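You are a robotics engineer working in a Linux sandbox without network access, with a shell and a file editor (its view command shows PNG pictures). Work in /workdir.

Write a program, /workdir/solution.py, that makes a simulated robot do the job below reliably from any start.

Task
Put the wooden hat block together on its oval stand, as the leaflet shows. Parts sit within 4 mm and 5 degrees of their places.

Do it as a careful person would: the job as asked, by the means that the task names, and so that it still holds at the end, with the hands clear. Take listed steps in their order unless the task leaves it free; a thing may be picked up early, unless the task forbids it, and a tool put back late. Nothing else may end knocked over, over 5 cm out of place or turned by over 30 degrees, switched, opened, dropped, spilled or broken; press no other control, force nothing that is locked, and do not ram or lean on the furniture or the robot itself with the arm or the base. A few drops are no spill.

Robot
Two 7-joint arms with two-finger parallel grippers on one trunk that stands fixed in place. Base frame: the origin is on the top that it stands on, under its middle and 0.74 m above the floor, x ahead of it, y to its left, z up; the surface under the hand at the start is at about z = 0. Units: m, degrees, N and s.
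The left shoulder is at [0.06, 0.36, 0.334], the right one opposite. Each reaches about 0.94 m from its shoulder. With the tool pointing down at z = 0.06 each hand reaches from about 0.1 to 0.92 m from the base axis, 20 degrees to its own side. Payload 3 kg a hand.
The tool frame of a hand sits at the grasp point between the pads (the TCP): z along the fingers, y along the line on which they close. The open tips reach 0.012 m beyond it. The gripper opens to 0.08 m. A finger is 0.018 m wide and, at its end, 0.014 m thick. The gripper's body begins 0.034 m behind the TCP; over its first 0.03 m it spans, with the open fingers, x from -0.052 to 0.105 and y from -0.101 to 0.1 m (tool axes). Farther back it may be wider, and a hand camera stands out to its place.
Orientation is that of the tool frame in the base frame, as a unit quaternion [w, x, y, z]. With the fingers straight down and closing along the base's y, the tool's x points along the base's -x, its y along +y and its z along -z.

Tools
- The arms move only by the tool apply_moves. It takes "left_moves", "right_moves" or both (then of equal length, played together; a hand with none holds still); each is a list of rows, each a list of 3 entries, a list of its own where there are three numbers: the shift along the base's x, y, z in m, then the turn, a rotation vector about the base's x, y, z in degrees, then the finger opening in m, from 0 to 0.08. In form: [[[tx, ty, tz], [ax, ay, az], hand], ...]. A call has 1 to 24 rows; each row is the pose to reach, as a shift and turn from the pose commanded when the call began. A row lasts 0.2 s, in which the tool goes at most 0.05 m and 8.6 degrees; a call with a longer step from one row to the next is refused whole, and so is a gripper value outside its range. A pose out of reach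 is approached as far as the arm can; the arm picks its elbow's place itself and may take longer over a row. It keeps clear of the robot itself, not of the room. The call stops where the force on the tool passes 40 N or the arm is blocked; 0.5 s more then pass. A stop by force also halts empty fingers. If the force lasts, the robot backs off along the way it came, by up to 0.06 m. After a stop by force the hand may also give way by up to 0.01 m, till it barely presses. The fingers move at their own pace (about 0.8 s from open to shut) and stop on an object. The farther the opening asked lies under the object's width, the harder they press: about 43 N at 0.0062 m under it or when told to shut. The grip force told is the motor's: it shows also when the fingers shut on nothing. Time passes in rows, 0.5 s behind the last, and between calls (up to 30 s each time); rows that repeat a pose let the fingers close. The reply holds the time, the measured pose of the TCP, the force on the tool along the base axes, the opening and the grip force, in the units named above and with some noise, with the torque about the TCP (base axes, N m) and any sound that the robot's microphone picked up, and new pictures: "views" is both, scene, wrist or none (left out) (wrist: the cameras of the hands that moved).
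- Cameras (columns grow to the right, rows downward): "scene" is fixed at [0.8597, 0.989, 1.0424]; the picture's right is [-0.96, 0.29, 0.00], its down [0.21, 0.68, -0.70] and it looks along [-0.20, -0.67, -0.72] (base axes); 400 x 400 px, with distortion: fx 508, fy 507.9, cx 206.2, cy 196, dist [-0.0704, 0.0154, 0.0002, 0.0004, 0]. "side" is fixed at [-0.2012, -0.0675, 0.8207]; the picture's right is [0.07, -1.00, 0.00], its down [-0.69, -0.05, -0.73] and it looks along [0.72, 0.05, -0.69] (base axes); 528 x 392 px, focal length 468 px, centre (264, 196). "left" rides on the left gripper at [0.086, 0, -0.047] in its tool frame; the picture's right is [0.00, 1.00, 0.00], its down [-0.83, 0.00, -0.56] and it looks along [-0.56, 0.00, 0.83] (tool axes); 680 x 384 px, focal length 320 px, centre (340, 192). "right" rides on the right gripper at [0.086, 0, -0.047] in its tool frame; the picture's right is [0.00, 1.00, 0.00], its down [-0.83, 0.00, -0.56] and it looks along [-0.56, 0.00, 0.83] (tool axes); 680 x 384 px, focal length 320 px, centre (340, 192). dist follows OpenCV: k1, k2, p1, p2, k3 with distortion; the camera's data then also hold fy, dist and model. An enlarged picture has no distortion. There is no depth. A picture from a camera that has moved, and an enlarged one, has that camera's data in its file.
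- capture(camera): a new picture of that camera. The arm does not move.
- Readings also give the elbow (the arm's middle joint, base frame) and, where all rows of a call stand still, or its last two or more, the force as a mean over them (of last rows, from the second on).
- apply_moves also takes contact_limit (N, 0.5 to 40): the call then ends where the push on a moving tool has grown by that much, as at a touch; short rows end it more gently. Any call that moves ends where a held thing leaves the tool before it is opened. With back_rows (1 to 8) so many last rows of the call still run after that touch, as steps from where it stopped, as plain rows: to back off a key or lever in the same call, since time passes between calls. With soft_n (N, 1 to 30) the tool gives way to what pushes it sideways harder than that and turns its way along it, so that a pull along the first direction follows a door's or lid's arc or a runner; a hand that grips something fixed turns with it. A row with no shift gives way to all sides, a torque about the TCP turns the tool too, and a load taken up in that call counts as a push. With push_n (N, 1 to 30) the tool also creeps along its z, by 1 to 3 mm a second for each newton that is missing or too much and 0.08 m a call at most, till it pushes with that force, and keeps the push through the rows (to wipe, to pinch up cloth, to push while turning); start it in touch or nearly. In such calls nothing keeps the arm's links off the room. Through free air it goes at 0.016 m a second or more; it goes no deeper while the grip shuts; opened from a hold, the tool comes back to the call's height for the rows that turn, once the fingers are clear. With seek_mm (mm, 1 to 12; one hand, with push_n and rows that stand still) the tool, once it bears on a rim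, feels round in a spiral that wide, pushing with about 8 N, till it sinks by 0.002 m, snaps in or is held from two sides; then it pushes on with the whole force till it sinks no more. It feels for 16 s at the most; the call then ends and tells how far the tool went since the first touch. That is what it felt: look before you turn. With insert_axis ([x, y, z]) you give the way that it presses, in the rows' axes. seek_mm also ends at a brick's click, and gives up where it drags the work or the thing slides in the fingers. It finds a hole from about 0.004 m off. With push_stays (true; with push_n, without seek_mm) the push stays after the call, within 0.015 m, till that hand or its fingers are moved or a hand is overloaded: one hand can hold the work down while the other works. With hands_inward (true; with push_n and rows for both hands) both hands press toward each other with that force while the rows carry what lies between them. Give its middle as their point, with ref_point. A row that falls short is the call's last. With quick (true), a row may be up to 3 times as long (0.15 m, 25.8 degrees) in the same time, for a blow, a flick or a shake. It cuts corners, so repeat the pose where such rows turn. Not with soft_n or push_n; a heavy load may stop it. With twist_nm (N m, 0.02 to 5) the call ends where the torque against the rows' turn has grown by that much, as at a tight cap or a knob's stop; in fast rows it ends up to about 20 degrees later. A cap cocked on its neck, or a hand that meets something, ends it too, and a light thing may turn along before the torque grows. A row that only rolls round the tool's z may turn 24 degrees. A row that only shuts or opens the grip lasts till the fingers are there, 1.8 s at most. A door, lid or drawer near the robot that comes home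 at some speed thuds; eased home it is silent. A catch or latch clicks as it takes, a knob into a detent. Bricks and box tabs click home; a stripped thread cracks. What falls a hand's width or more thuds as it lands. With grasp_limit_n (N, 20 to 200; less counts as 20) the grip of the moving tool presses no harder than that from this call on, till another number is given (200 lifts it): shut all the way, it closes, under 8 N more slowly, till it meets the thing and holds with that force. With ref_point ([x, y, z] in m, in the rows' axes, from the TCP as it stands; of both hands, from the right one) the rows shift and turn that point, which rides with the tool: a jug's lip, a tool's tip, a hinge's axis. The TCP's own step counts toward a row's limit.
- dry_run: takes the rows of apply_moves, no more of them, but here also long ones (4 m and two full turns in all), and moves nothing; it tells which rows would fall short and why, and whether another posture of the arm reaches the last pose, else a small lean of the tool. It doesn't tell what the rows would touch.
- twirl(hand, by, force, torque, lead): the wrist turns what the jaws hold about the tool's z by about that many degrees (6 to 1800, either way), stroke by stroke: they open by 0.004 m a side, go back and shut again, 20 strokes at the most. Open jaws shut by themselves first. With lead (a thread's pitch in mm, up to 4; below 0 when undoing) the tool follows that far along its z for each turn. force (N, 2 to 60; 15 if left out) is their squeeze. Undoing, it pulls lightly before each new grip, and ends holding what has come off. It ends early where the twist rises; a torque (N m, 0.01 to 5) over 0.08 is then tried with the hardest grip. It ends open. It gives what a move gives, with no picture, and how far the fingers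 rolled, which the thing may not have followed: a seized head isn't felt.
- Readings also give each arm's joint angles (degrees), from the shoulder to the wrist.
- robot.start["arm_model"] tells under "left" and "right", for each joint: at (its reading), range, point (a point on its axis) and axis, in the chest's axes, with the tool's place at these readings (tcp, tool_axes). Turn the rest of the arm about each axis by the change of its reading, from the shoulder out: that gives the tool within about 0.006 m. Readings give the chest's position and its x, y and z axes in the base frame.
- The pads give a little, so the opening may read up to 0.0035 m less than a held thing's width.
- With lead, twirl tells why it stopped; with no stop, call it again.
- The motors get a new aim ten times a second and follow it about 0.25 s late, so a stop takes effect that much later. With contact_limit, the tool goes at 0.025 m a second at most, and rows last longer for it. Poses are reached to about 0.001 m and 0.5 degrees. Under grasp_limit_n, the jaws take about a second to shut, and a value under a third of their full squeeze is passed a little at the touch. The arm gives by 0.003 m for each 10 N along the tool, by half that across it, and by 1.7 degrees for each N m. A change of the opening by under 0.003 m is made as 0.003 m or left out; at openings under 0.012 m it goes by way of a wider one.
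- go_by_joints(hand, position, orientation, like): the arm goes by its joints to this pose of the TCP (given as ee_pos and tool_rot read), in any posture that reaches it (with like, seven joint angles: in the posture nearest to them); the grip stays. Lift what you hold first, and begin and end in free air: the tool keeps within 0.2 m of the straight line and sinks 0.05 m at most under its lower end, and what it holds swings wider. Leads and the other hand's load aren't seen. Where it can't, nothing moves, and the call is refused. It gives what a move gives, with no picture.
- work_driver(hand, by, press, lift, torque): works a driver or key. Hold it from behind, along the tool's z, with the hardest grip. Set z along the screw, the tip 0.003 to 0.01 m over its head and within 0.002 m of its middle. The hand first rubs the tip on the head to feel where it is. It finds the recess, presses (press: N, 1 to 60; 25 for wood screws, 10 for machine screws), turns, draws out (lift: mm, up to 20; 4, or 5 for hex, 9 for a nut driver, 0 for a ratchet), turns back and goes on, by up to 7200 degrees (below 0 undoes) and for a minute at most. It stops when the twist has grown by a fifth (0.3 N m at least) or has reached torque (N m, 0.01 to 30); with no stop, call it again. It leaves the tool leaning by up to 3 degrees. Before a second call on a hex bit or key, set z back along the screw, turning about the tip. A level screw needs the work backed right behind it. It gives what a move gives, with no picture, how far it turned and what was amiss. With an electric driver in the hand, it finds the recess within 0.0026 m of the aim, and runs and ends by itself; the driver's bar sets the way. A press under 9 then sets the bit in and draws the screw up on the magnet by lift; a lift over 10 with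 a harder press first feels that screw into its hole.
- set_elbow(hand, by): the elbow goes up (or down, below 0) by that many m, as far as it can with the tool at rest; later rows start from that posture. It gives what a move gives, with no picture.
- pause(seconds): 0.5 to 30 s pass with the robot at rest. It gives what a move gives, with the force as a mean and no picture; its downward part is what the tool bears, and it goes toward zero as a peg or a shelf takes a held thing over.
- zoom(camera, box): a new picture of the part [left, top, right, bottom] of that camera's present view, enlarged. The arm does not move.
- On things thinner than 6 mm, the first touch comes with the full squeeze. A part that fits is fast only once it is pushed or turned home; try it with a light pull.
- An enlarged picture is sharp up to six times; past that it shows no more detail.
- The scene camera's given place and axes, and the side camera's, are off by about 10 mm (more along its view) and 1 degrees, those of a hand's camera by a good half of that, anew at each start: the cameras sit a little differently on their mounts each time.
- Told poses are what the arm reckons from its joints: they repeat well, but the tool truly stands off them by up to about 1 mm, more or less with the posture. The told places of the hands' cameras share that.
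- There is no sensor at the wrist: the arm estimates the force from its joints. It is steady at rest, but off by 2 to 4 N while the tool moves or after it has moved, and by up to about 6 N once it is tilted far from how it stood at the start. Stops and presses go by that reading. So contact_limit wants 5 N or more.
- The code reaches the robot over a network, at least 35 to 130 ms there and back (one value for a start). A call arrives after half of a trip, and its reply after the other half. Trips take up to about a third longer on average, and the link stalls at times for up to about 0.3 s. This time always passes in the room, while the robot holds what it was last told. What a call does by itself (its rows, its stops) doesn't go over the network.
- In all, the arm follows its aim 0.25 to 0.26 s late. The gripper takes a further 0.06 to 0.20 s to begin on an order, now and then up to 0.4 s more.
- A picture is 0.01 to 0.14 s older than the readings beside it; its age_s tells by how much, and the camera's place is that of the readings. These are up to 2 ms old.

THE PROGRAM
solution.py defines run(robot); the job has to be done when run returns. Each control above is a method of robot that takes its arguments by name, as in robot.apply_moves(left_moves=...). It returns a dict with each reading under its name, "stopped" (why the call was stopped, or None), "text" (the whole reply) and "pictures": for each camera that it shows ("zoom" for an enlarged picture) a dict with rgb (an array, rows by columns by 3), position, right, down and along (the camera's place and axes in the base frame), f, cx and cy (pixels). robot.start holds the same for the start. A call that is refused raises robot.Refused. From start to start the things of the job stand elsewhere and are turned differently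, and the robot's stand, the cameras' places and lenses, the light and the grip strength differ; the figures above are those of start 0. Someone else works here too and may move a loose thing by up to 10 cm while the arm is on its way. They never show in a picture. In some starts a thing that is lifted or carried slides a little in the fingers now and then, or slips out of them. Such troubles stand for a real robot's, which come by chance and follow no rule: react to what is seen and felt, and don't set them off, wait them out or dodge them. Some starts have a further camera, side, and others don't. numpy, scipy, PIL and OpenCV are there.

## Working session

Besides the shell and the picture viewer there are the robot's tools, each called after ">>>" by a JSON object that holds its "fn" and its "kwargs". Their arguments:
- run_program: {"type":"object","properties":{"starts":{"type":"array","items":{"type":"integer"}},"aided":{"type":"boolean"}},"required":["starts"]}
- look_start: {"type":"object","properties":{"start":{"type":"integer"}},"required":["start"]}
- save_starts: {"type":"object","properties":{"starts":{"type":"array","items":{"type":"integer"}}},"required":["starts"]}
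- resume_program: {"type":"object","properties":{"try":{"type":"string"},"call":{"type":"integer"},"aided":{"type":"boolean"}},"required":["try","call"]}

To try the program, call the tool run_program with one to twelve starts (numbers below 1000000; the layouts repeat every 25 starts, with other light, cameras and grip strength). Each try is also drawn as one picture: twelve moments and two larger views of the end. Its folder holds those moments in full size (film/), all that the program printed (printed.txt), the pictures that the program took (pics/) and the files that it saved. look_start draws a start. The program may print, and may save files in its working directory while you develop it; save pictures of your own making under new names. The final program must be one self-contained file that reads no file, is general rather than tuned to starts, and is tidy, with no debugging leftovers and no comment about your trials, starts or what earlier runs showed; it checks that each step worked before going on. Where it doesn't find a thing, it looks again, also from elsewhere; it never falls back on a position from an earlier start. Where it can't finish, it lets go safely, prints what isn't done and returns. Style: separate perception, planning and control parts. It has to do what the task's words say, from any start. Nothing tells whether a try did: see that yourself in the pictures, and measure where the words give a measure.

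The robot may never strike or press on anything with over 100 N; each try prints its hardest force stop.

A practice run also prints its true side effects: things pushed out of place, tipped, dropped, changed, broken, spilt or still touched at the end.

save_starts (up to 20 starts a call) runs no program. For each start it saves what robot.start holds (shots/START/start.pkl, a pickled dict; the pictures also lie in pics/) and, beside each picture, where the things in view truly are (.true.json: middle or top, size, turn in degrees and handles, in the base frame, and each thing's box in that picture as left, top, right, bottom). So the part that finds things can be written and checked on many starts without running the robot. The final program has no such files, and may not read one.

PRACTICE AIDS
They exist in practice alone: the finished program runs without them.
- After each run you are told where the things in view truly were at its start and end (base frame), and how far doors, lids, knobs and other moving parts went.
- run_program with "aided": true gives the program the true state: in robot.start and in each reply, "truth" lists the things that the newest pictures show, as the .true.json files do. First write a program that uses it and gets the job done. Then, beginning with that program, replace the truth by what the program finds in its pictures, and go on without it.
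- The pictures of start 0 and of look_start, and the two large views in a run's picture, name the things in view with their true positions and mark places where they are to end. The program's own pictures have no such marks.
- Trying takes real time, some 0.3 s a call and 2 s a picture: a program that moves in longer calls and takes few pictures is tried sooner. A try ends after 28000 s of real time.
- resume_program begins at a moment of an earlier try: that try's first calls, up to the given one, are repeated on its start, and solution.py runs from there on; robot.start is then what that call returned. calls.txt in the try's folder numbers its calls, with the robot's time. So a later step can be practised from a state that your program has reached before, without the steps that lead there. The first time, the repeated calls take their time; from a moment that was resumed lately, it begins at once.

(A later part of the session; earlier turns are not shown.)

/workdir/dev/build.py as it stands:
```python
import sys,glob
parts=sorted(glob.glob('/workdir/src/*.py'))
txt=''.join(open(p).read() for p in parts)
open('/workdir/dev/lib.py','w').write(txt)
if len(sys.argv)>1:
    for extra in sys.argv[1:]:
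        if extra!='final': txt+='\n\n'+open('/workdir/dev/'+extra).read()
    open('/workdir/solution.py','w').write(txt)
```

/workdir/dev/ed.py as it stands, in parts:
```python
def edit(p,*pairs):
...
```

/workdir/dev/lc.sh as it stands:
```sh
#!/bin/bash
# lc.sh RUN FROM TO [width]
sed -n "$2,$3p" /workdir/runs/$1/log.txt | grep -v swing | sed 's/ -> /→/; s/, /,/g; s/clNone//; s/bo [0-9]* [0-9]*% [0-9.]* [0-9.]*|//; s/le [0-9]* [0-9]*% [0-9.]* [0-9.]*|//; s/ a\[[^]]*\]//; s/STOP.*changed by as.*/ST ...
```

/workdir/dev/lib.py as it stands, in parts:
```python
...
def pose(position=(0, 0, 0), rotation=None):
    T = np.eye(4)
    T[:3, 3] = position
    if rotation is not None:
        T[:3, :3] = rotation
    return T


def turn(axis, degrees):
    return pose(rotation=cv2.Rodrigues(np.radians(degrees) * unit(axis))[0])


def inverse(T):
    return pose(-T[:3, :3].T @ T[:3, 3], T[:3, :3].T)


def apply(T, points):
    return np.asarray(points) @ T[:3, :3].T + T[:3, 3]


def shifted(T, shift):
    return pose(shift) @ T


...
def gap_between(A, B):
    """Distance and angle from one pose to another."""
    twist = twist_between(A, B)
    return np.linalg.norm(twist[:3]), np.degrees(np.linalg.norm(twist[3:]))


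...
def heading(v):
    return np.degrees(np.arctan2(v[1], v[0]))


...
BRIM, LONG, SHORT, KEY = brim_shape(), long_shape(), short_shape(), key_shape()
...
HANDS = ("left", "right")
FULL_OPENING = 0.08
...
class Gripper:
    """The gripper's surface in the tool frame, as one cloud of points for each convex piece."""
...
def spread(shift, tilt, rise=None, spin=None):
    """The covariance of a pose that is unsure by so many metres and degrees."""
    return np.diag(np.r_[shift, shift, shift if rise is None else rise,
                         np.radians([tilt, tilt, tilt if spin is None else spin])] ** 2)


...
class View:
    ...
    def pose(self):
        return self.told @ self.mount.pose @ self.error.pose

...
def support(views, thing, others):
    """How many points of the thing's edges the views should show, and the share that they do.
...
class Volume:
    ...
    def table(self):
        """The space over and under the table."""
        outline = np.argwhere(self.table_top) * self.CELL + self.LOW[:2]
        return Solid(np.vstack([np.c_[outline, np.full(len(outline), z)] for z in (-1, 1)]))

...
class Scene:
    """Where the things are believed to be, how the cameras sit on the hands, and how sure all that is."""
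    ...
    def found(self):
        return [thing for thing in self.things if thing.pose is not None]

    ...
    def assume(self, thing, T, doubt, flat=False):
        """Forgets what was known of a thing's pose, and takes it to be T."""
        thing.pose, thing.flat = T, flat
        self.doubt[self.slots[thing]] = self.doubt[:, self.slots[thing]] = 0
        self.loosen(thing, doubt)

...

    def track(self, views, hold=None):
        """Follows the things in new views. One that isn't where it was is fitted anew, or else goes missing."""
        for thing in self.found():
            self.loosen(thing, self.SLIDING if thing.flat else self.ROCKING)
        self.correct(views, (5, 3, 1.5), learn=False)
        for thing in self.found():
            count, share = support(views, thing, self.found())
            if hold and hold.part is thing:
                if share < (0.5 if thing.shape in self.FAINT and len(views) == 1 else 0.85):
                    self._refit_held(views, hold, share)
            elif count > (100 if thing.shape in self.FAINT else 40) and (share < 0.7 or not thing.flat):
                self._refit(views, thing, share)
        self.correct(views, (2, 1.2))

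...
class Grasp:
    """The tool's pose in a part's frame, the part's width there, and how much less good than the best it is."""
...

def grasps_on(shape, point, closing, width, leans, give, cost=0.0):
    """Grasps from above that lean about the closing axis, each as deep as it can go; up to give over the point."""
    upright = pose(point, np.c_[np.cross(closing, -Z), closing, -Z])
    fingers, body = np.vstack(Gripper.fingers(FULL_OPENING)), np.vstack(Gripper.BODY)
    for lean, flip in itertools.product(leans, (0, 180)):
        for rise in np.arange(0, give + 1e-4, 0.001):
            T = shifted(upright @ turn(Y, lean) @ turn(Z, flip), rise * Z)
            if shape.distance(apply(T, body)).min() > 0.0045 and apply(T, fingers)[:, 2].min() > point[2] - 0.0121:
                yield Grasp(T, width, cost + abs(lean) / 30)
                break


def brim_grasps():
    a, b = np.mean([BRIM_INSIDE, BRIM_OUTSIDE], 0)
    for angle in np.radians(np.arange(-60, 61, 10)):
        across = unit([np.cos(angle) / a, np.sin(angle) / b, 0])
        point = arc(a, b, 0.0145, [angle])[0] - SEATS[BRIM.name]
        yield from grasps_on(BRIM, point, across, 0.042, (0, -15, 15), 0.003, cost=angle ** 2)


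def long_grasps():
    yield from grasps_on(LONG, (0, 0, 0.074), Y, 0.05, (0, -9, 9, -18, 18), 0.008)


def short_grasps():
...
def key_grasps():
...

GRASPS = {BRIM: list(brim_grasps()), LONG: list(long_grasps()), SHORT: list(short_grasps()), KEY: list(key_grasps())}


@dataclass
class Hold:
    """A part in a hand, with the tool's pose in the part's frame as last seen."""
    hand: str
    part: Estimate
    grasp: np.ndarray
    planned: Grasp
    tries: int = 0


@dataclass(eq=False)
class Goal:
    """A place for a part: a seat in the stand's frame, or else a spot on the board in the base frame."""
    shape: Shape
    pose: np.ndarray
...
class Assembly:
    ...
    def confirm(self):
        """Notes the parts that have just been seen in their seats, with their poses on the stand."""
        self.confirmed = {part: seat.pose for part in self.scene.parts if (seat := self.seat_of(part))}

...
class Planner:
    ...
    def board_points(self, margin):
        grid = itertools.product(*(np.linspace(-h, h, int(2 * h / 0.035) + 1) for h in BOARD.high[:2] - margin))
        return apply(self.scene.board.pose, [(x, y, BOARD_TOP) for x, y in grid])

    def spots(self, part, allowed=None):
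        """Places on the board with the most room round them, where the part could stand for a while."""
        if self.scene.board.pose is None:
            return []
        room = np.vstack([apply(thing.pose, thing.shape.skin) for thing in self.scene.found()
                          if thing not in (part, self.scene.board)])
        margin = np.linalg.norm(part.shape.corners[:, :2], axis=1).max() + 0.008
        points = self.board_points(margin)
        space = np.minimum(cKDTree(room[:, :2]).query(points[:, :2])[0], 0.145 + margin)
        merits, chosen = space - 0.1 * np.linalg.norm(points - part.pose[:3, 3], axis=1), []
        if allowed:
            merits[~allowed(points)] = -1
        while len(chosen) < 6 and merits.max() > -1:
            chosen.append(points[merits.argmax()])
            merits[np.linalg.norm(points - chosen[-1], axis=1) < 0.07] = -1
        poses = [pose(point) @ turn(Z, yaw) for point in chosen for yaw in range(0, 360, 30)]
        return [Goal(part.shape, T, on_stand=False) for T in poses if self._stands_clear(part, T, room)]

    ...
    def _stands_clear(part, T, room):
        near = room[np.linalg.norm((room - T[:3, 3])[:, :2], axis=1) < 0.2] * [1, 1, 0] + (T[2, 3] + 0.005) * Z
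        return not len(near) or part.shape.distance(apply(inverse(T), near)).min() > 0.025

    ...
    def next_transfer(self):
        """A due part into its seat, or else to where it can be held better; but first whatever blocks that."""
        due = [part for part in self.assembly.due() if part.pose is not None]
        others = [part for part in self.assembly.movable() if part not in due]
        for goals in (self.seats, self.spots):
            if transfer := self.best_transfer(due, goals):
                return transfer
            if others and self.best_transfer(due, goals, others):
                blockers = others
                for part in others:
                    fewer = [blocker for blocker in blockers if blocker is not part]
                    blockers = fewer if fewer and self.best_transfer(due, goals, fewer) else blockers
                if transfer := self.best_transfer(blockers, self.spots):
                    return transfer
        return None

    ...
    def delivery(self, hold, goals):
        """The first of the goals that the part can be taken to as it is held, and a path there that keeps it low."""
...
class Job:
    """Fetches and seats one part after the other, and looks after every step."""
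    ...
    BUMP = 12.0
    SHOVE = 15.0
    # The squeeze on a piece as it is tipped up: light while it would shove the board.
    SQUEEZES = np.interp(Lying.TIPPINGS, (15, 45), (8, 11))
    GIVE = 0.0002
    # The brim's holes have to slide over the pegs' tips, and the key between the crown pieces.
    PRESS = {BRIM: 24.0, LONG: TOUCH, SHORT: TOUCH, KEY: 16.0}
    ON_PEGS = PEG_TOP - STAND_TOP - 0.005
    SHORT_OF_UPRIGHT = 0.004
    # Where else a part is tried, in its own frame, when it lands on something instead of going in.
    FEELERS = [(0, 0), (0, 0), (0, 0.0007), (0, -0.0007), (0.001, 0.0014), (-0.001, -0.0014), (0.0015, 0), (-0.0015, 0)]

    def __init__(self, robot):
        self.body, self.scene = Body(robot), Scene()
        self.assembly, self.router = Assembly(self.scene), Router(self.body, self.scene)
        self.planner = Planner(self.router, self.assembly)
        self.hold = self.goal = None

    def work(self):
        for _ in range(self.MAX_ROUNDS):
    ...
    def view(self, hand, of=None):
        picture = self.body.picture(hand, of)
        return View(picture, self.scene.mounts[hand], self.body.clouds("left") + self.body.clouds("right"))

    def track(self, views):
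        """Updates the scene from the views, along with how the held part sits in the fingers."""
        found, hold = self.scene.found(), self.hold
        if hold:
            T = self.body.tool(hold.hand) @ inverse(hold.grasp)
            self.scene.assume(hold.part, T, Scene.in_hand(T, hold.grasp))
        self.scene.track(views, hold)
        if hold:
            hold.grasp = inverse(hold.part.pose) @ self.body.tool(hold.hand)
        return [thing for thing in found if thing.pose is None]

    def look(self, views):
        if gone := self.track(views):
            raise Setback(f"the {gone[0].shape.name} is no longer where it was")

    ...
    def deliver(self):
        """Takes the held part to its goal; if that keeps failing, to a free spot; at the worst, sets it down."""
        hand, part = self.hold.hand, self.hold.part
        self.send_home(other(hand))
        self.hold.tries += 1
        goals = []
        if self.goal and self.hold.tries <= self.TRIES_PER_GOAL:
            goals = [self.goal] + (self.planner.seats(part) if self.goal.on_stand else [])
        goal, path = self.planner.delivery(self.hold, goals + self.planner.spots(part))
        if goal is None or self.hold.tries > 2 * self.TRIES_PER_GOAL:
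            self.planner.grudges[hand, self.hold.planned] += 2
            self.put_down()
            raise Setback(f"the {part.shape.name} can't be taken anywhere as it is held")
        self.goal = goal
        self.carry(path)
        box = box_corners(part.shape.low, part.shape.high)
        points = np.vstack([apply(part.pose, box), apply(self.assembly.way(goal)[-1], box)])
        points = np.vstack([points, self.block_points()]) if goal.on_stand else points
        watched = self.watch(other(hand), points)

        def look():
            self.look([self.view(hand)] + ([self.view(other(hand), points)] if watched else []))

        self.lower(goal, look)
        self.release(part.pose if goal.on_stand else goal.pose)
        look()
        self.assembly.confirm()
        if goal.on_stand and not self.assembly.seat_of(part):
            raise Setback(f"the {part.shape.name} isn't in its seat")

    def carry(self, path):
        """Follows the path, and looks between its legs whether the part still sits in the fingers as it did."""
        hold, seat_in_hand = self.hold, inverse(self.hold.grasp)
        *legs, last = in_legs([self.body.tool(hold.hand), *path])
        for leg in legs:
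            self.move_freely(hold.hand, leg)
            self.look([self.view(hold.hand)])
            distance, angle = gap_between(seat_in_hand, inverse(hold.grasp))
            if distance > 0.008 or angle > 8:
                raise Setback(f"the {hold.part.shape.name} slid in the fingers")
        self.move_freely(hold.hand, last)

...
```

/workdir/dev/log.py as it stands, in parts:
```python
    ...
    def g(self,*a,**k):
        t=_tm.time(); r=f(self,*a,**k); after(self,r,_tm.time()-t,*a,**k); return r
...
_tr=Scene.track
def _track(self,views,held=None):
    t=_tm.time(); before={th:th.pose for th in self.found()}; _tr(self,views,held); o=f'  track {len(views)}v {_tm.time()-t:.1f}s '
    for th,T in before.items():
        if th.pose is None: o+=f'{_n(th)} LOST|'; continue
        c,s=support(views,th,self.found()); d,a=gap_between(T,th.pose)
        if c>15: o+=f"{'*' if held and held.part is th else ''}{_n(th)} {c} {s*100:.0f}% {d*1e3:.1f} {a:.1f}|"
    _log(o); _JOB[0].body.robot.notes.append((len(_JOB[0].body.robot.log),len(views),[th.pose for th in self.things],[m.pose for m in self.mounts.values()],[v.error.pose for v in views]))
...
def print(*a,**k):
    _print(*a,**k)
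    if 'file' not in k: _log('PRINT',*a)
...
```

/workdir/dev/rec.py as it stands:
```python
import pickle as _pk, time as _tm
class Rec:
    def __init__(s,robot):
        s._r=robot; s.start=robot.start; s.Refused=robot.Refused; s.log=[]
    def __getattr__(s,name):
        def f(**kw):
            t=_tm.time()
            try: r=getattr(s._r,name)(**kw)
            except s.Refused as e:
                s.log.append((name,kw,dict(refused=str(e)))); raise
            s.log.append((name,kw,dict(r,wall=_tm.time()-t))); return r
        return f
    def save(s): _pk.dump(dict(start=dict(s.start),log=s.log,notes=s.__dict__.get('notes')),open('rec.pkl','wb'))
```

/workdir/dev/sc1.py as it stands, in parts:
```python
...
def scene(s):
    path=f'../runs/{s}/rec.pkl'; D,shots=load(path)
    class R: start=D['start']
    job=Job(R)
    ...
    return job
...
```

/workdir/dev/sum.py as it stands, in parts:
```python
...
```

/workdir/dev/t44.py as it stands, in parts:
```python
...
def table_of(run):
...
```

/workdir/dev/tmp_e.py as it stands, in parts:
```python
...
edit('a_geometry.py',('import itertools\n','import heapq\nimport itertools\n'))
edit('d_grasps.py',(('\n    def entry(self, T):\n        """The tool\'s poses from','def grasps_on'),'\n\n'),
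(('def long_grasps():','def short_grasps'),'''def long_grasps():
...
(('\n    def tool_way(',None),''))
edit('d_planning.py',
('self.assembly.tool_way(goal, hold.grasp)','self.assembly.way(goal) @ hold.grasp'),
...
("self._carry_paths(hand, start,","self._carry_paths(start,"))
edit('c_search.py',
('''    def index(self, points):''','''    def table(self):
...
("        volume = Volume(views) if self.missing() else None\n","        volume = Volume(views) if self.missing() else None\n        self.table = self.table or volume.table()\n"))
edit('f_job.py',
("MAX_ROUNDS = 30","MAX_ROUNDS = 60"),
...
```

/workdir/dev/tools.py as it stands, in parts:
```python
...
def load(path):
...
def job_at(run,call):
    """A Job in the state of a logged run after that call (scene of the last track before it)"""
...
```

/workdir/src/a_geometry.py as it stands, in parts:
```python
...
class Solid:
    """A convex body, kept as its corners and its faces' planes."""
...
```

```bash
cd /workdir/dev; export OMP_NUM_THREADS=1 OPENBLAS_NUM_THREADS=1
python - <<'E'
from ed import edit
edit('d_grasps.py',
(('def grasps_on(','def brim_grasps'),
'''def grasps_on(shape, point, closing, width, leans, give, cost=0.0, up=Z):
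    """Grasps from above that lean about the closing axis, each as deep as it can go; up to give over the point."""
    upright = pose(point, np.c_[np.cross(closing, -up), closing, -up])
    fingers, body = np.vstack(Gripper.fingers(FULL_OPENING)), np.vstack(Gripper.BODY)
    for lean, flip in itertools.product(leans, (0, 180)):
        for rise in np.arange(0, give + 1e-4, 0.001):
            T = shifted(upright @ turn(Y, lean) @ turn(Z, flip), rise * up)
            if shape.distance(apply(T, body)).min() > 0.0045 and ((apply(T, fingers) - point) @ up).min() > -0.0121:
                yield Grasp(T, width, cost + abs(lean) / 30)
                break


def lying_grasps(shape):
    """Grasps round the middle of a piece that lies on any of its four sides."""
    for up in (X, -X, Y, -Y):
        closing = np.cross(up, Z)
        width = np.ptp(shape.corners @ closing)
        yield from grasps_on(shape, (0, 0, 0.045), closing, width, (0, -20, 20), 0.025, cost=3.0, up=up)


'''),
('''GRASPS = {BRIM: list(brim_grasps()), LONG: list(long_grasps()), SHORT: list(short_grasps()), KEY: list(key_grasps())}
''','''GRASPS = {BRIM: list(brim_grasps()), LONG: list(long_grasps()),
          SHORT: [*short_grasps(), *lying_grasps(SHORT)], KEY: [*key_grasps(), *lying_grasps(KEY)]}
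'''),
('''    tries: int = 0
''','''    tries: int = 0

    def slide_since(self, grasp):
        """How far the part has slid or swung between the pads; a degree counts as a millimetre."""
        distance, angle = gap_between(grasp, self.grasp)
        return max(distance, angle / 1000)
'''))
edit('d_planning.py',
(('    def spots(self, part, allowed=None):','        if allowed:'),
'''    def spots(self, part, allowed=None, as_it_lies=False, enough_space=0.145):
        """The nearest places on the board with space round them, where the part could stay for a while."""
        if self.scene.board.pose is None:
            return []
        room = np.vstack([apply(thing.pose, thing.shape.skin) for thing in self.scene.found()
                          if thing not in (part, self.scene.board)])
        rest = turn(Z, heading(part.pose[:3, 0]))
        if as_it_lies:
            middle, corners = apply(part.pose, part.shape.middle), apply(part.pose, part.shape.corners)
            rest = shifted(part.pose, -np.r_[middle[:2], corners[:, 2].min()])
        margin = np.linalg.norm(apply(rest, part.shape.corners)[:, :2], axis=1).max() + 0.008
        points = self.board_points(margin)
        space = np.minimum(cKDTree(room[:, :2]).query(points[:, :2])[0], enough_space + margin)
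        merits, chosen = space - 0.1 * np.linalg.norm(points - part.pose[:3, 3], axis=1), []
'''),
('''turn(Z, yaw) for point in chosen for yaw in range(0, 360, 30)]''','''turn(Z, yaw) @ rest for point in chosen for yaw in sorted(range(-180, 180, 30), key=abs)]'''),
('''        near = room[np.linalg.norm((room - T[:3, 3])[:, :2], axis=1) < 0.2] * [1, 1, 0] + (T[2, 3] + 0.005) * Z
''','''        middle = apply(T, part.shape.middle)
        near = room[np.linalg.norm((room - middle)[:, :2], axis=1) < 0.2] * [1, 1, 0] + middle * Z
'''),
('''        for goals in (self.seats, self.spots):''','''        for goals in (self.seats, self.spots, lambda part: self.spots(part, as_it_lies=True)):'''))
edit('f_job.py',
('''    SHORT_OF_UPRIGHT = 0.004
''','''    SHORT_OF_UPRIGHT = 0.004
    # After a slide in the fingers of this much the path is planned anew; after that much the part is gripped anew.
    SMALL_SLIDE, BIG_SLIDE = 0.006, 0.012
'''),
('''        """Takes the held part to its goal; if that keeps failing, to a free spot; at the worst, sets it down."""''',
 '''        """Takes the held part to its goal; if that fails or it has slid, to a free spot; at worst, sets it down."""'''),
('''        if self.goal and self.hold.tries <= self.TRIES_PER_GOAL:
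''','''        if self.hold.slide_since(self.hold.planned.pose) > self.BIG_SLIDE:
            self.planner.grudges[hand, self.hold.planned] += 0.3
        elif self.goal and self.hold.tries <= self.TRIES_PER_GOAL:
'''),
('goals + self.planner.spots(part))','goals + self.planner.spots(part, enough_space=0.07))'),
('''        hold, seat_in_hand = self.hold, inverse(self.hold.grasp)
''','''        hold, grasp = self.hold, self.hold.grasp
'''),
('''            distance, angle = gap_between(seat_in_hand, inverse(hold.grasp))
            if distance > 0.008 or angle > 8:
''','''            if hold.slide_since(grasp) > self.SMALL_SLIDE:
'''))
E
python build.py; awk 'length>120' lib.py
cat > t49.py <<'E'
from t44 import *
print({s.name:len(g) for s,g in GRASPS.items()})
def state(run,call):
    job=job_at(run,call); job.scene.table=table_of(run)
    D=pickle.load(open(f'../runs/{run}/rec.pkl','rb'))
    later=[x for x in D['notes'] if x[0]>call]
    for t,T in zip(job.scene.things,(later or D['notes'][-1:])[0][2]):
        if t.pose is None: t.pose=T
    job.assembly.confirm(); return job
if __name__=='__main__':
  for call in (224,252):
    job=state('051_start66',call); t=time.time(); r=job.planner.next_transfer()
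    print(call,f'{time.time()-t:.1f}s',r and (r.hand,r.grasp.pose[:3,2:].T,r.goal.pose[:3].round(2).tolist()))
  job=state('051_start66',173); h=job.hold; print(h.slide_since(h.planned.pose),h.part.pose[:3,3])
  t=time.time(); g,path=job.planner.delivery(h,job.planner.spots(h.part,enough_space=0.07)); print(time.time()-t,g.pose[:3,3],[T[:3,3].round(3).tolist() for T in path])
E
python t49.py
```

```text
{'brim half': 78, 'long crown piece': 10, 'short crown piece': 76, 'key piece': 100}
224 1.5s ('right', array([[1.   , 0.   , 0.   ],
       [0.   , 0.   , 0.045]]), [[0.27, -0.05, -0.96, 0.5], [-0.11, -0.99, 0.02, -0.19], [-0.96, 0.1, -0.27, 0.06]])
252 1.2s ('left', array([[ 0.94 ,  0.   ,  0.342],
       [-0.004,  0.   ,  0.045]]), [[0.19, 0.41, -0.89, 0.5], [-0.02, -0.91, -0.42, -0.17], [-0.98, 0.1, -0.17, 0.05]])
0.014669962414362083 [0.45  0.231 0.066]
0.3784341812133789 [0.421 0.369 0.01 ] [[0.433, 0.218, 0.151], [0.433, 0.233, 0.151], [0.433, 0.233, 0.121], [0.433, 0.248, 0.121], [0.433, 0.248, 0.118], [0.433, 0.353, 0.118], [0.418, 0.368, 0.118]]
```

```bash
cd /workdir/dev; cat hook2.py; sed -n 218,230p ../runs/051_start66/calls.txt | cut -c1-120; python build.py rec.py log.py
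```

```text
_init2=Job.__init__
def _seed(self,robot):
    robot.start=dict(robot.start); robot.start.setdefault('arm_model',{'left': {'at': [5.01, -17.16, 8.4, 134.04, 2.73, 62.99, 11.83], 'range': [[-164.0, 164.0], [-99.0, 99.0], [-164.0, 164.0], [6.0, 174.0], [-164.0, 164.0], [-33.0, 179.0], [-209.0, 119.0]], 'point': [[0.06, 0.36, 0.0], [0.06, 0.36, 0.0], [-0.0329, 0.3681, 0.302], [0.0438, 0.3493, 0.326], [0.4145, 0.2679, 0.225], [0.4145, 0.2679, 0.225], [0.5006, 0.25, 0.1179]], 'axis': [[0.0, 0.0, -1.0], [0.0874, 0.9962, 0.0], [0.2939, -0.0258, -0.9555], [0.2255, 0.9733, 0.0431], [-0.872, 0.1819, 0.4544], [0.2045, 0.9789, 0.0006], [0.0001, -0.0006, 1.0]], 'slides': [False, False, False, False, False, False, False], 'tcp': [0.5006, 0.25, 0.0179], 'tool_axes': [[-1.0, -0.0006, 0.0001], [-0.0006, 1.0, 0.0006], [-0.0001, 0.0006, -1.0]]}, 'right': {'at': [-23.89, -6.64, 45.67, 135.19, 6.27, 49.72, 17.55], 'range': [[-164.0, 164.0], [-99.0, 99.0], [-164.0, 164.0], [6.0, 174.0], [-164.0, 164.0], [-33.0, 179.0], [-209.0, 119.0]], 'point': [[0.06, -0.36, 0.0], [0.06, -0.36, 0.0], [0.0266, -0.3452, 0.3139], [0.1029, -0.3144, 0.3206], [0.4298, -0.2017, 0.1343], [0.4298, -0.2017, 0.1343], [0.5135, -0.1752, 0.0272]], 'axis': [[0.0, 0.0, 1.0], [0.405, 0.9143, 0.0], [-0.1057, 0.0468, 0.9933], [-0.3667, 0.9267, -0.0827], [0.7264, 0.2297, -0.6478], [-0.3011, 0.9536, 0.0005], [-0.0017, 0.0, -1.0]], 'slides': [False, False, False, False, False, False, False], 'tcp': [0.5133, -0.1752, -0.0728], 'tool_axes': [[-1.0, 0.0004, 0.0017], [0.0004, 1.0, 0.0], [-0.0017, 0.0, -1.0]]}})
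    robot.start['pictures']={h:robot._r.capture(camera=h)['pictures'][h] for h in HANDS}
    _init2(self,robot)
    for t,T in zip(self.scene.things,[[[0.012236, -0.999925, 0.000488, 0.473205], [0.999925, 0.012236, 0.000263, 0.022468], [-0.000269, 0.000485, 1.0, -0.001218], [0.0, 0.0, 0.0, 1.0]], [[0.999468, 0.03262, -0.000787, 0.174451], [-0.03262, 0.999468, -0.000126, 0.07253], [0.000782, 0.000152, 1.0, 0.000723], [0.0, 0.0, 0.0, 1.0]], [[0.009194, -0.999958, -0.00058, 0.473207], [0.999958, 0.009195, -0.000505, 0.022183], [0.00051, -0.000575, 1.0, 0.010511], [0.0, 0.0, 0.0, 1.0]], [[0.011569, -0.999933, 0.00012, 0.474664], [0.999933, 0.011569, -0.000113, 0.087815], [0.000111, 0.000121, 1.0, 0.027211], [0.0, 0.0, 0.0, 1.0]], [[-0.01272, 0.999919, -0.000279, 0.473023], [-0.999919, -0.01272, 0.000104, -0.044374], [0.000101, 0.00028, 1.0, 0.027287], [0.0, 0.0, 0.0, 1.0]], [[-0.012406, 0.999923, -8.3e-05, 0.524733], [-0.999923, -0.012406, 3.8e-05, 0.021159], [3.7e-05, 8.3e-05, 1.0, 0.027458], [0.0, 0.0, 0.0, 1.0]], [[-0.136123, 0.037161, 0.989995, 0.44685], [-0.986962, 0.081548, -0.138767, 0.238165], [-0.085889, -0.995976, 0.025576, 0.033975], [0.0, 0.0, 0.0, 1.0]], [[0.941783, 0.33622, -0.000516, 0.602413], [-0.33622, 0.941783, -0.000292, 0.206627], [0.000388, 0.000448, 1.0, 0.011472], [0.0, 0.0, 0.0, 1.0]], [[-0.175735, -0.983524, 0.042406, 0.573829], [0.984437, -0.175586, 0.007236, 0.292847], [0.000329, 0.043017, 0.999074, 0.013107], [0.0, 0.0, 0.0, 1.0]], [[0.853307, -0.521409, 0.000332, 0.584058], [0.521409, 0.853307, 0.000162, 0.387786], [-0.000368, 3.5e-05, 1.0, 0.011487], [0.0, 0.0, 0.0, 1.0]]]):
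        if T is not None:
            T=np.array(T); T[:3,:3]=Rotation.from_matrix(T[:3,:3]).as_matrix()
            flat=T[2,2]>.9995; self.scene.assume(t,T,Scene.SEATED if flat else Scene.RELEASED,flat)
    for m,T in zip(self.scene.mounts.values(),[[[0.99993, 0.005193, -0.010613, 0.002299], [-0.005149, 0.999978, 0.004151, 0.000959], [0.010634, -0.004096, 0.999935, 0.004577], [0.0, 0.0, 0.0, 1.0]], [[0.999966, -0.008236, -0.000815, -0.000838], [0.008236, 0.999966, -0.000101, -0.001555], [0.000816, 9.5e-05, 1.0, -0.012494], [0.0, 0.0, 0.0, 1.0]]]):
        T=np.array(T); T[:3,:3]=Rotation.from_matrix(T[:3,:3]).as_matrix(); self.scene.assume(m,T,spread(.0005,.05))
    self.assembly.confirm(); self.scene.table=Solid(np.array([[-0.1, -0.9, -1.0], [-0.1, 0.648, -1.0], [0.662, 0.648, -1.0], [0.668, -0.9, -1.0], [0.668, 0.024, -1.0], [-0.1, -0.9, 1.0], [-0.1, 0.648, 1.0], [0.662, 0.648, 1.0], [0.668, -0.9, 1.0], [0.668, 0.024, 1.0]]))
    self.scene.lose([p for p in self.scene.parts if p.shape is KEY][0])
Job.__init__=_seed
218 383.9 s apply_moves
219 384.9 s apply_moves
220 386.0 s apply_moves
221 387.4 s apply_moves
222 389.5 s apply_moves
223 389.6 s capture
224 389.7 s zoom
225 397.5 s go_by_joints
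226 404.0 s go_by_joints
227 404.1 s capture
228 406.2 s apply_moves
229 414.1 s apply_moves
230 417.4 s apply_moves
```

>>> {"fn": "resume_program", "kwargs": {"try": "051_start66", "call": 224}}

```text
start 66: the program ran to its end; ended at 490 s after 38 calls; force stops 0; side effects: none; picture: runs/052_start66/film.png
truly, at the start (base frame, m): oval block stand middle [0.533, 0.076, 0.03], turned 91.0 degrees; brim half middle [0.536, -0.133, 0.026], turned -89.0 degrees; brim half middle [0.538, -0.259, 0.026], turned -89.0 degrees; long crown piece middle [0.351, 0.337, 0.061], turned -177.0 degrees; long crown piece middle [0.515, 0.351, 0.063], turned 89.0 degrees; short crown piece middle [0.587, 0.313, 0.063], turned 172.0 degrees; short crown piece middle [0.672, 0.367, 0.063], turned -119.0 degrees; key piece middle [0.561, 0.588, 0.025], turned 178.0 degrees; hat board middle [0.533, 0.076, 0.006], turned 91.0 degrees
truly, at the end (base frame, m): oval block stand middle [0.534, 0.076, 0.03], turned 90.0 degrees; brim half middle [0.535, 0.01, 0.042], turned -90.0 degrees; brim half middle [0.534, 0.143, 0.042], turned 90.0 degrees; long crown piece middle [0.484, 0.076, 0.079], turned 90.0 degrees; long crown piece middle [0.585, 0.075, 0.079], turned -91.0 degrees; short crown piece middle [0.534, 0.141, 0.079], turned 90.0 degrees; short crown piece middle [0.356, -0.091, 0.031], turned 9.0 degrees; key piece middle [0.561, 0.588, 0.025], turned 178.0 degrees; yellow scrap tray middle [0.48, -0.655, 0.013], turned 90.0 degrees
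Not done: can't find the stand, brim half, brim half, long crown piece, short crown piece. Not in place: brim half, brim half, long crown piece, long crown piece, short crown piece, short crown piece, key piece
```

```bash
cd /workdir/dev; export OMP_NUM_THREADS=1 OPENBLAS_NUM_THREADS=1
cat > mkhook.py <<'E'
# mkhook.py RUN CALL: a hook that seeds a resumed job with the beliefs of a logged run
from t49 import *
run,call=sys.argv[1],int(sys.argv[2]); job=state(run,call); D=pickle.load(open(f'../runs/{run}/rec.pkl','rb'))
L=lambda T:None if T is None else np.round(T,6).tolist()
open('hook3.py','w').write(f'''
_init2=Job.__init__
def _seed(self,robot):
    robot.start=dict(robot.start); robot.start.setdefault('arm_model',{json.loads(json.dumps(D['start']['arm_model'],default=lambda a:a.tolist()))})
    robot.start['pictures']={{h:robot._r.capture(camera=h)['pictures'][h] for h in HANDS}}
    _init2(self,robot)
    for t,T in zip(self.scene.things,{[L(t.pose) for t in job.scene.things]}):
        if T is not None:
            T=np.array(T); T[:3,:3]=Rotation.from_matrix(T[:3,:3]).as_matrix()
            flat=T[2,2]>.9995; self.scene.assume(t,T,Scene.SEATED if flat else Scene.RELEASED,flat)
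    for m,T in zip(self.scene.mounts.values(),{[L(m.pose) for m in job.scene.mounts.values()]}):
        T=np.array(T); T[:3,:3]=Rotation.from_matrix(T[:3,:3]).as_matrix(); self.scene.assume(m,T,spread(.0005,.05))
    self.assembly.confirm(); self.scene.table=Solid(np.array({L(job.scene.table.corners)}))
Job.__init__=_seed
''')
E
python mkhook.py 051_start66 224; python build.py rec.py log.py hook3.py
```

```text
{'brim half': 78, 'long crown piece': 10, 'short crown piece': 76, 'key piece': 100}
```

>>> {"fn": "resume_program", "kwargs": {"try": "051_start66", "call": 224}}

```text
start 66: the program ran to its end; ended at 638 s after 154 calls; force stops 0; side effects: none; picture: runs/053_start66/film.png
truly, at the start (base frame, m): oval block stand middle [0.533, 0.076, 0.03], turned 91.0 degrees; brim half middle [0.536, -0.133, 0.026], turned -89.0 degrees; brim half middle [0.538, -0.259, 0.026], turned -89.0 degrees; long crown piece middle [0.351, 0.337, 0.061], turned -177.0 degrees; long crown piece middle [0.515, 0.351, 0.063], turned 89.0 degrees; short crown piece middle [0.587, 0.313, 0.063], turned 172.0 degrees; short crown piece middle [0.672, 0.367, 0.063], turned -119.0 degrees; key piece middle [0.561, 0.588, 0.025], turned 178.0 degrees; hat board middle [0.533, 0.076, 0.006], turned 91.0 degrees
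truly, at the end (base frame, m): oval block stand middle [0.534, 0.076, 0.03], turned 90.0 degrees; brim half middle [0.535, 0.009, 0.042], turned -90.0 degrees; brim half middle [0.534, 0.143, 0.042], turned 90.0 degrees; long crown piece middle [0.484, 0.076, 0.079], turned 90.0 degrees; long crown piece middle [0.585, 0.075, 0.079], turned -90.0 degrees; short crown piece middle [0.534, 0.141, 0.079], turned 90.0 degrees; short crown piece middle [0.534, 0.012, 0.079], turned -90.0 degrees; key piece middle [0.535, 0.077, 0.089], turned 90.0 degrees; yellow scrap tray middle [0.48, -0.655, 0.013], turned 90.0 degrees
Setback: the leaflet is no longer where it was
Setback: the key piece slipped out of the fingers
The hat block is put together.
```

```bash
cd /workdir/dev; python sum.py 053; ./lc.sh 053_start66 1 75 150
```

```text
053_start66  Rsh>park# Rsh>park# Lsh! S Lke>park^#! S Lke 332s
PLAN right sh at [0.401,-0.066,0.044] grasp [0.0,0.0,0.045] lean 90 seat False [0.505,-0.192,0.056] q [40.0,-19.0,5.0,164.0,-22.0,23.0,-144.0]
  track 1v st 40 66% 1.3 0.2|sh 112 95% 1.7 0.5|
#4 r 5r d[-1.2,-0.3,-121.6] o64 cl12.0→[344.3,-89.8,88.7] F[-1.2,-0.3,1.7] w64.5  
  track 1v sh 222 82% 0.6 0.6|
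#6 r 4r d[17.5,2.3,-57.9] o64 cl12.0→[362.3,-87.2,30.3] F[-0.4,0.8,1.6] w64.5  
#7 r 3r d[0.0,0.0,0.0] o0 →[362.3,-87.3,30.2] F[-0.4,1.3,1.6] w49.9  
#8 r 2r d[0.0,0.0,12.0] o0 →[362.3,-87.4,42.6] F[-0.1,-0.2,-1.1] w49.9  
  track 1v *sh 144 97% 2.3 0.8|
#10 r 15r d[105.0,-105.0,22.3] o0 →[467.2,-192.1,64.2] F[-1.3,1.0,-0.9] w49.9  
  track 2v *sh 197 94% 1.4 0.8|
#14 r 2r d[-4.5,0.6,-6.4] o0 cl12.0→[463.0,-191.6,58.5] F[-0.8,0.4,0.2] w49.9  
  track 2v *sh 191 95% 0.5 0.3|
#17 r 1r d[0.0,0.1,-0.2] o0 cl12.0→[461.9,-191.2,57.9] F[0.0,-0.4,-0.4] w49.9  
#18 r 1r d[1.1,-0.3,-20.6] o0 cl9.0→[464.1,-191.8,40.3] F[-0.7,0.1,2.2] w49.9 STOP
#19 r 3r d[0.0,0.0,0.0] o59 →[464.2,-191.8,40.3] F[-0.6,-0.2,1.7] w59.0  
#20 r 13r d[-14.7,7.2,169.7] o59 →[449.0,-184.3,210.0] F[-0.5,0.1,-0.1] w59.0  
  track 2v st 119 70% 0.3 0.5|br 180 55% 0.9 0.1|sh 294 96% 22.4 15.7|
SEATED br 1.3 -1.2 -0.1|br 0.2 0.5 -0.4|lo 1.3 -0.6 -0.8|lo 0.6 1.9 -1.3|sh 2.7 -2.3 -0.9|
PLAN right sh at [0.517,-0.193,0.037] grasp [-0.006,0.0,0.081] lean 45 seat False [0.428,-0.216,0.01] q [29.0,-14.0,3.0,159.0,-95.0,27.0,-62.0]
  track 1v st 150 75% 0.2 0.0|br 302 73% 0.3 0.0|lo 25 96% 0.3 0.2|lo 86 62% 0.4 0.5|sh 93 98% 0.4 0.2|
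#26 r 5r d[-31.4,-32.0,-124.1] o64 cl12.0→[393.8,-183.4,85.6] F[-0.6,1.9,1.7] w64.0  
  track 1v st 76 73% 0.1 0.0|br 45 67% 0.1 0.0|sh 184 96% 1.4 0.9|
#28 r 4r d[41.7,-6.1,-41.8] o64 cl12.0→[435.3,-189.7,43.7] F[0.3,1.5,1.8] w64.0  
#29 r 3r d[0.0,0.0,0.0] o0 →[435.0,-190.0,43.6] F[0.0,1.7,1.3] w49.9  
#30 r 2r d[0.0,0.0,12.0] o0 →[435.5,-189.4,56.3] F[0.9,1.7,-1.7] w49.9  
  track 1v *sh 170 100% 1.7 1.3|
#32 r 11r d[30.0,30.0,43.7] o0 →[465.6,-159.6,99.4] F[0.3,0.4,-0.5] w49.9  
  track 1v st 111 58% 0.5 0.1|br 61 31% 0.2 0.0|*sh 171 99% 1.0 0.2|
#34 r 12r d[-30.1,-59.8,11.7] o0 →[435.5,-219.6,111.7] F[-0.7,0.9,-0.7] w49.9  
  track 2v *sh 263 93% 0.4 0.3|
#38 r 2r d[-2.0,2.4,-5.8] o0 cl12.0→[433.3,-216.4,105.5] F[-0.4,-0.4,1.2] w49.9  
  track 2v *sh 257 93% 0.2 0.1|
#41 r 1r d[0.0,-0.7,0.0] o0 cl12.0→[433.4,-218.2,105.7] F[-1.0,-0.5,-0.4] w49.9  
#42 r 1r d[-0.1,1.1,-21.2] o0 cl9.0→[433.4,-217.4,94.1] F[0.1,-1.6,1.8] w49.9 STOP
#43 r 3r d[0.0,0.0,0.0] o59 →[433.4,-217.6,94.1] F[-1.1,-1.3,1.1] w59.0  
#44 r 9r d[43.2,-1.4,115.9] o59 →[476.2,-219.0,210.5] F[0.0,-1.4,-1.0] w59.0  
  track 2v sh 277 88% 0.6 0.1|
SEATED br 1.6 -0.6 -0.3|br 0.0 0.1 -0.5|lo 1.2 -0.3 -0.6|lo 1.1 1.6 -1.9|sh 3.0 -1.9 -1.0|
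PLAN left sh at [0.429,-0.217,0.011] grasp [0.0,0.0,0.075] lean 0 seat True [0.535,0.013,0.026] q [57.0,31.0,0.0,93.0,0.0,56.0,-34.0]
  track 1v sh 120 80% 0.5 0.1|
#50 l 3r d[-0.3,0.8,-64.0] o68 cl12.0→[428.8,-216.0,145.7] F[-2.1,0.3,1.6] w68.2  
  track 1v sh 180 79% 0.2 0.0|
#52 l 3r d[-0.3,-0.2,-60.0] o68 cl12.0→[427.8,-216.7,85.7] F[0.1,0.2,0.2] w68.2  
#53 l 3r d[0.0,0.0,0.0] o0 →[427.9,-216.7,85.9] F[0.1,0.3,-0.1] w53.2  
#54 l 2r d[0.0,0.0,12.0] o0 →[428.1,-215.9,97.8] F[-1.5,-0.1,-3.0] w53.2  
  track 1v *sh 101 99% 1.6 0.6|
#56 l 15r d[0.0,-0.0,7.0] o0 →[427.8,-216.2,105.2] F[-0.3,0.7,-1.3] w53.2  
  track 1v st 57 65% 0.2 0.0|br 35 34% 0.2 0.0|*sh 101 100% 1.5 0.2|
#58 l 12r d[30.3,135.3,44.6] o0 →[458.2,-80.4,149.3] F[-0.9,0.5,-2.2] w53.2  
  track 1v st 125 67% 0.4 0.0|br 196 78% 12.1 2.2|*sh 99 100% 0.2 0.2|
#60 l 6r d[14.9,29.5,75.5] o0 →[473.9,-51.1,225.3] F[-1.0,0.6,-1.9] w53.2  
  track 1v st 139 69% 0.4 0.2|br 97 82% 1.5 0.5|br 207 45% 1.0 1.1|lo 66 98% 0.4 0.1|lo 51 99% 1.3 0.2|*sh 97 95% 0.4 0.2|sh 20 97% 0.3 0.4|
#62 l 5r d[59.2,75.2,-0.5] o0 →[532.8,24.2,224.8] F[-0.9,-0.9,-1.6] w53.2  
  track 2v le LOST|st 161 72% 0.5 0.0|br 49 98% 0.1 0.0|br 342 87% 13.8 1.9|lo 149 96% 0.4 0.1|lo 121 72% 0.8 0.1|*sh 155 98% 0.3 0.2|sh 47 92% 0.3 0.
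PRINT Setback: the leaflet is no longer where it was
WITHDRAWN
  track 4v st 287 73% 0.3 0.0|br 67 88% 0.4 0.1|br 455 79% 0.3 0.0|lo 46 95% 0.1 0.0|lo 106 85% 0.6 0.1|*sh 77 75% 0.3 0.3|
search 4v missing []
#76 l 2r d[-0.0,0.0,0.7] o0 →[532.5,24.1,224.7] F[-0.8,0.1,-1.4] w53.2  
```

```bash
cd /workdir/dev; export OMP_NUM_THREADS=1 OPENBLAS_NUM_THREADS=1; cat ../runs/0{39,46,47,50,51}*/printed.txt | grep Setback | cut -c1-80 | sort | uniq -c | sort -rn | head -20; cat t19.py; python t19.py 053_start66:65 053_start66:59
```

```text
     74 Setback: go_by_joints was refused: it found no way there; nothing moved
     29 Setback: the right hand met something: stopped in row 3 (right hand): the force 
     14 Setback: the short crown piece slipped out of the fingers
     10 Setback: the key piece slipped out of the fingers
      6 Setback: the brim half slipped out of the fingers
      4 Setback: the long crown piece slipped out of the fingers
      4 Setback: the left hand met something: stopped in row 3 (left hand): the force on
      3 Setback: the short crown piece is no longer where it was
      3 Setback: the brim half is no longer where it was
      1 Setback: the short crown piece slid in the fingers
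      1 Setback: the left hand met something: stopped in row 2 (left hand): the force on
      1 Setback: the brim half won't stay over its place
      1 Setback: the brim half has moved
from tools import *
from PIL import Image
import sys
ims=[]
for a in sys.argv[1:]:
    run,call=a.split(':'); Ls=looks(run); i=[k for k,l in enumerate(Ls) if l[0]>=int(call)][0]
    vs=Ls[i][1](); things=Ls[i][2]; things=things+[t for t in Ls[i-1][2] if not any(t.shape is u.shape and gap_between(t.pose,u.pose)[0]<.03 for u in things)]
    print(a,[(t.shape.name[:2],c,round(s,2)) for t in things for c,s in [support(vs,t,things)] if c>15])
    ims.append(draw(vs[0],things))
ims+=[0*ims[0]]*(len(ims)%2)
Image.fromarray(np.vstack([np.hstack(ims[i:i+2]) for i in range(0,len(ims),2)])).save('../v/m.png')
053_start66:65 [('bo', np.int64(249), np.float64(0.99)), ('st', np.int64(157), np.float64(0.71)), ('br', np.int64(39), np.float64(0.97)), ('br', np.int64(331), np.float64(0.86)), ('lo', np.int64(125), np.float64(0.96)), ('lo', np.int64(121), np.float64(0.72)), ('sh', np.int64(155), np.float64(0.97)), ('sh', np.int64(47), np.float64(0.92)), ('le', np.int64(100), np.float64(0.2)), ('sh', np.int64(245), np.float64(0.11))]
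053_start66:59 [('bo', np.int64(128), np.float64(0.92)), ('st', np.int64(125), np.float64(0.67)), ('br', np.int64(196), np.float64(0.78)), ('sh', np.int64(99), np.float64(1.0)), ('sh', np.int64(112), np.float64(0.0))]
```

View /workdir/v/m.png

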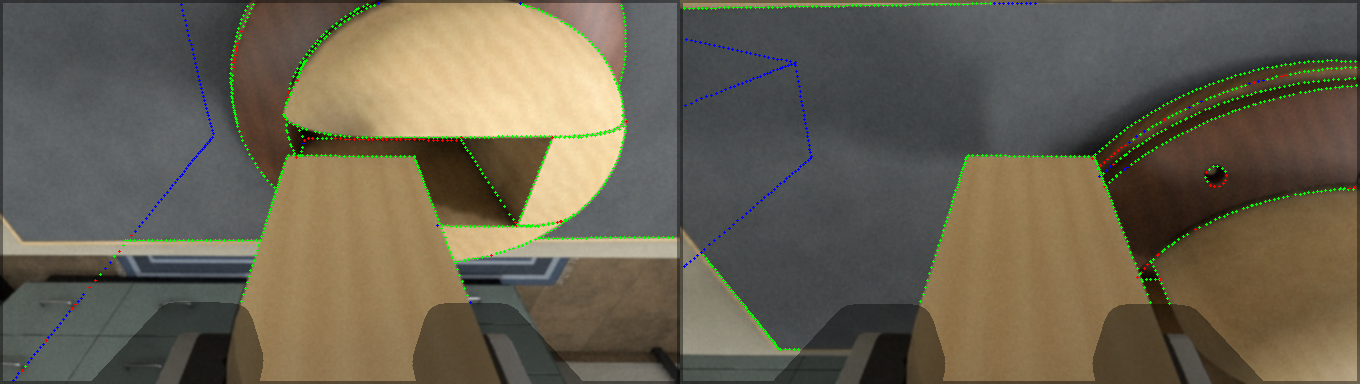

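```bash
cd /workdir/dev; export OMP_NUM_THREADS=1 OPENBLAS_NUM_THREADS=1
python - <<'E'
from ed import edit
edit('c_search.py',
('''    def track(self, views, hold=None):
''','''    def track(self, views, hold=None, only_held=False):
'''),
('''        for thing in self.found():
            count, share = support(views, thing, self.found())
''','''        for thing in [hold.part] if only_held else self.found():
            count, share = support(views, thing, self.found())
'''))
edit('f_job.py',
('def track(self, views):','def track(self, views, only_held=False):'),
('self.scene.track(views, hold)','self.scene.track(views, hold, only_held)'),
('self.look([self.view(hold.hand)])','self.track([self.view(hold.hand)], only_held=True)'))
s=open('log.py').read().replace('def _track(self,views,held=None):','def _track(self,views,held=None,only=False):').replace('_tr(self,views,held)','_tr(self,views,held,only)'); open('log.py','w').write(s)
E
python build.py rec.py log.py; awk 'length>120' lib.py; rm -rf src_054; cp -r ../src src_054
```

```text
(no output)
```

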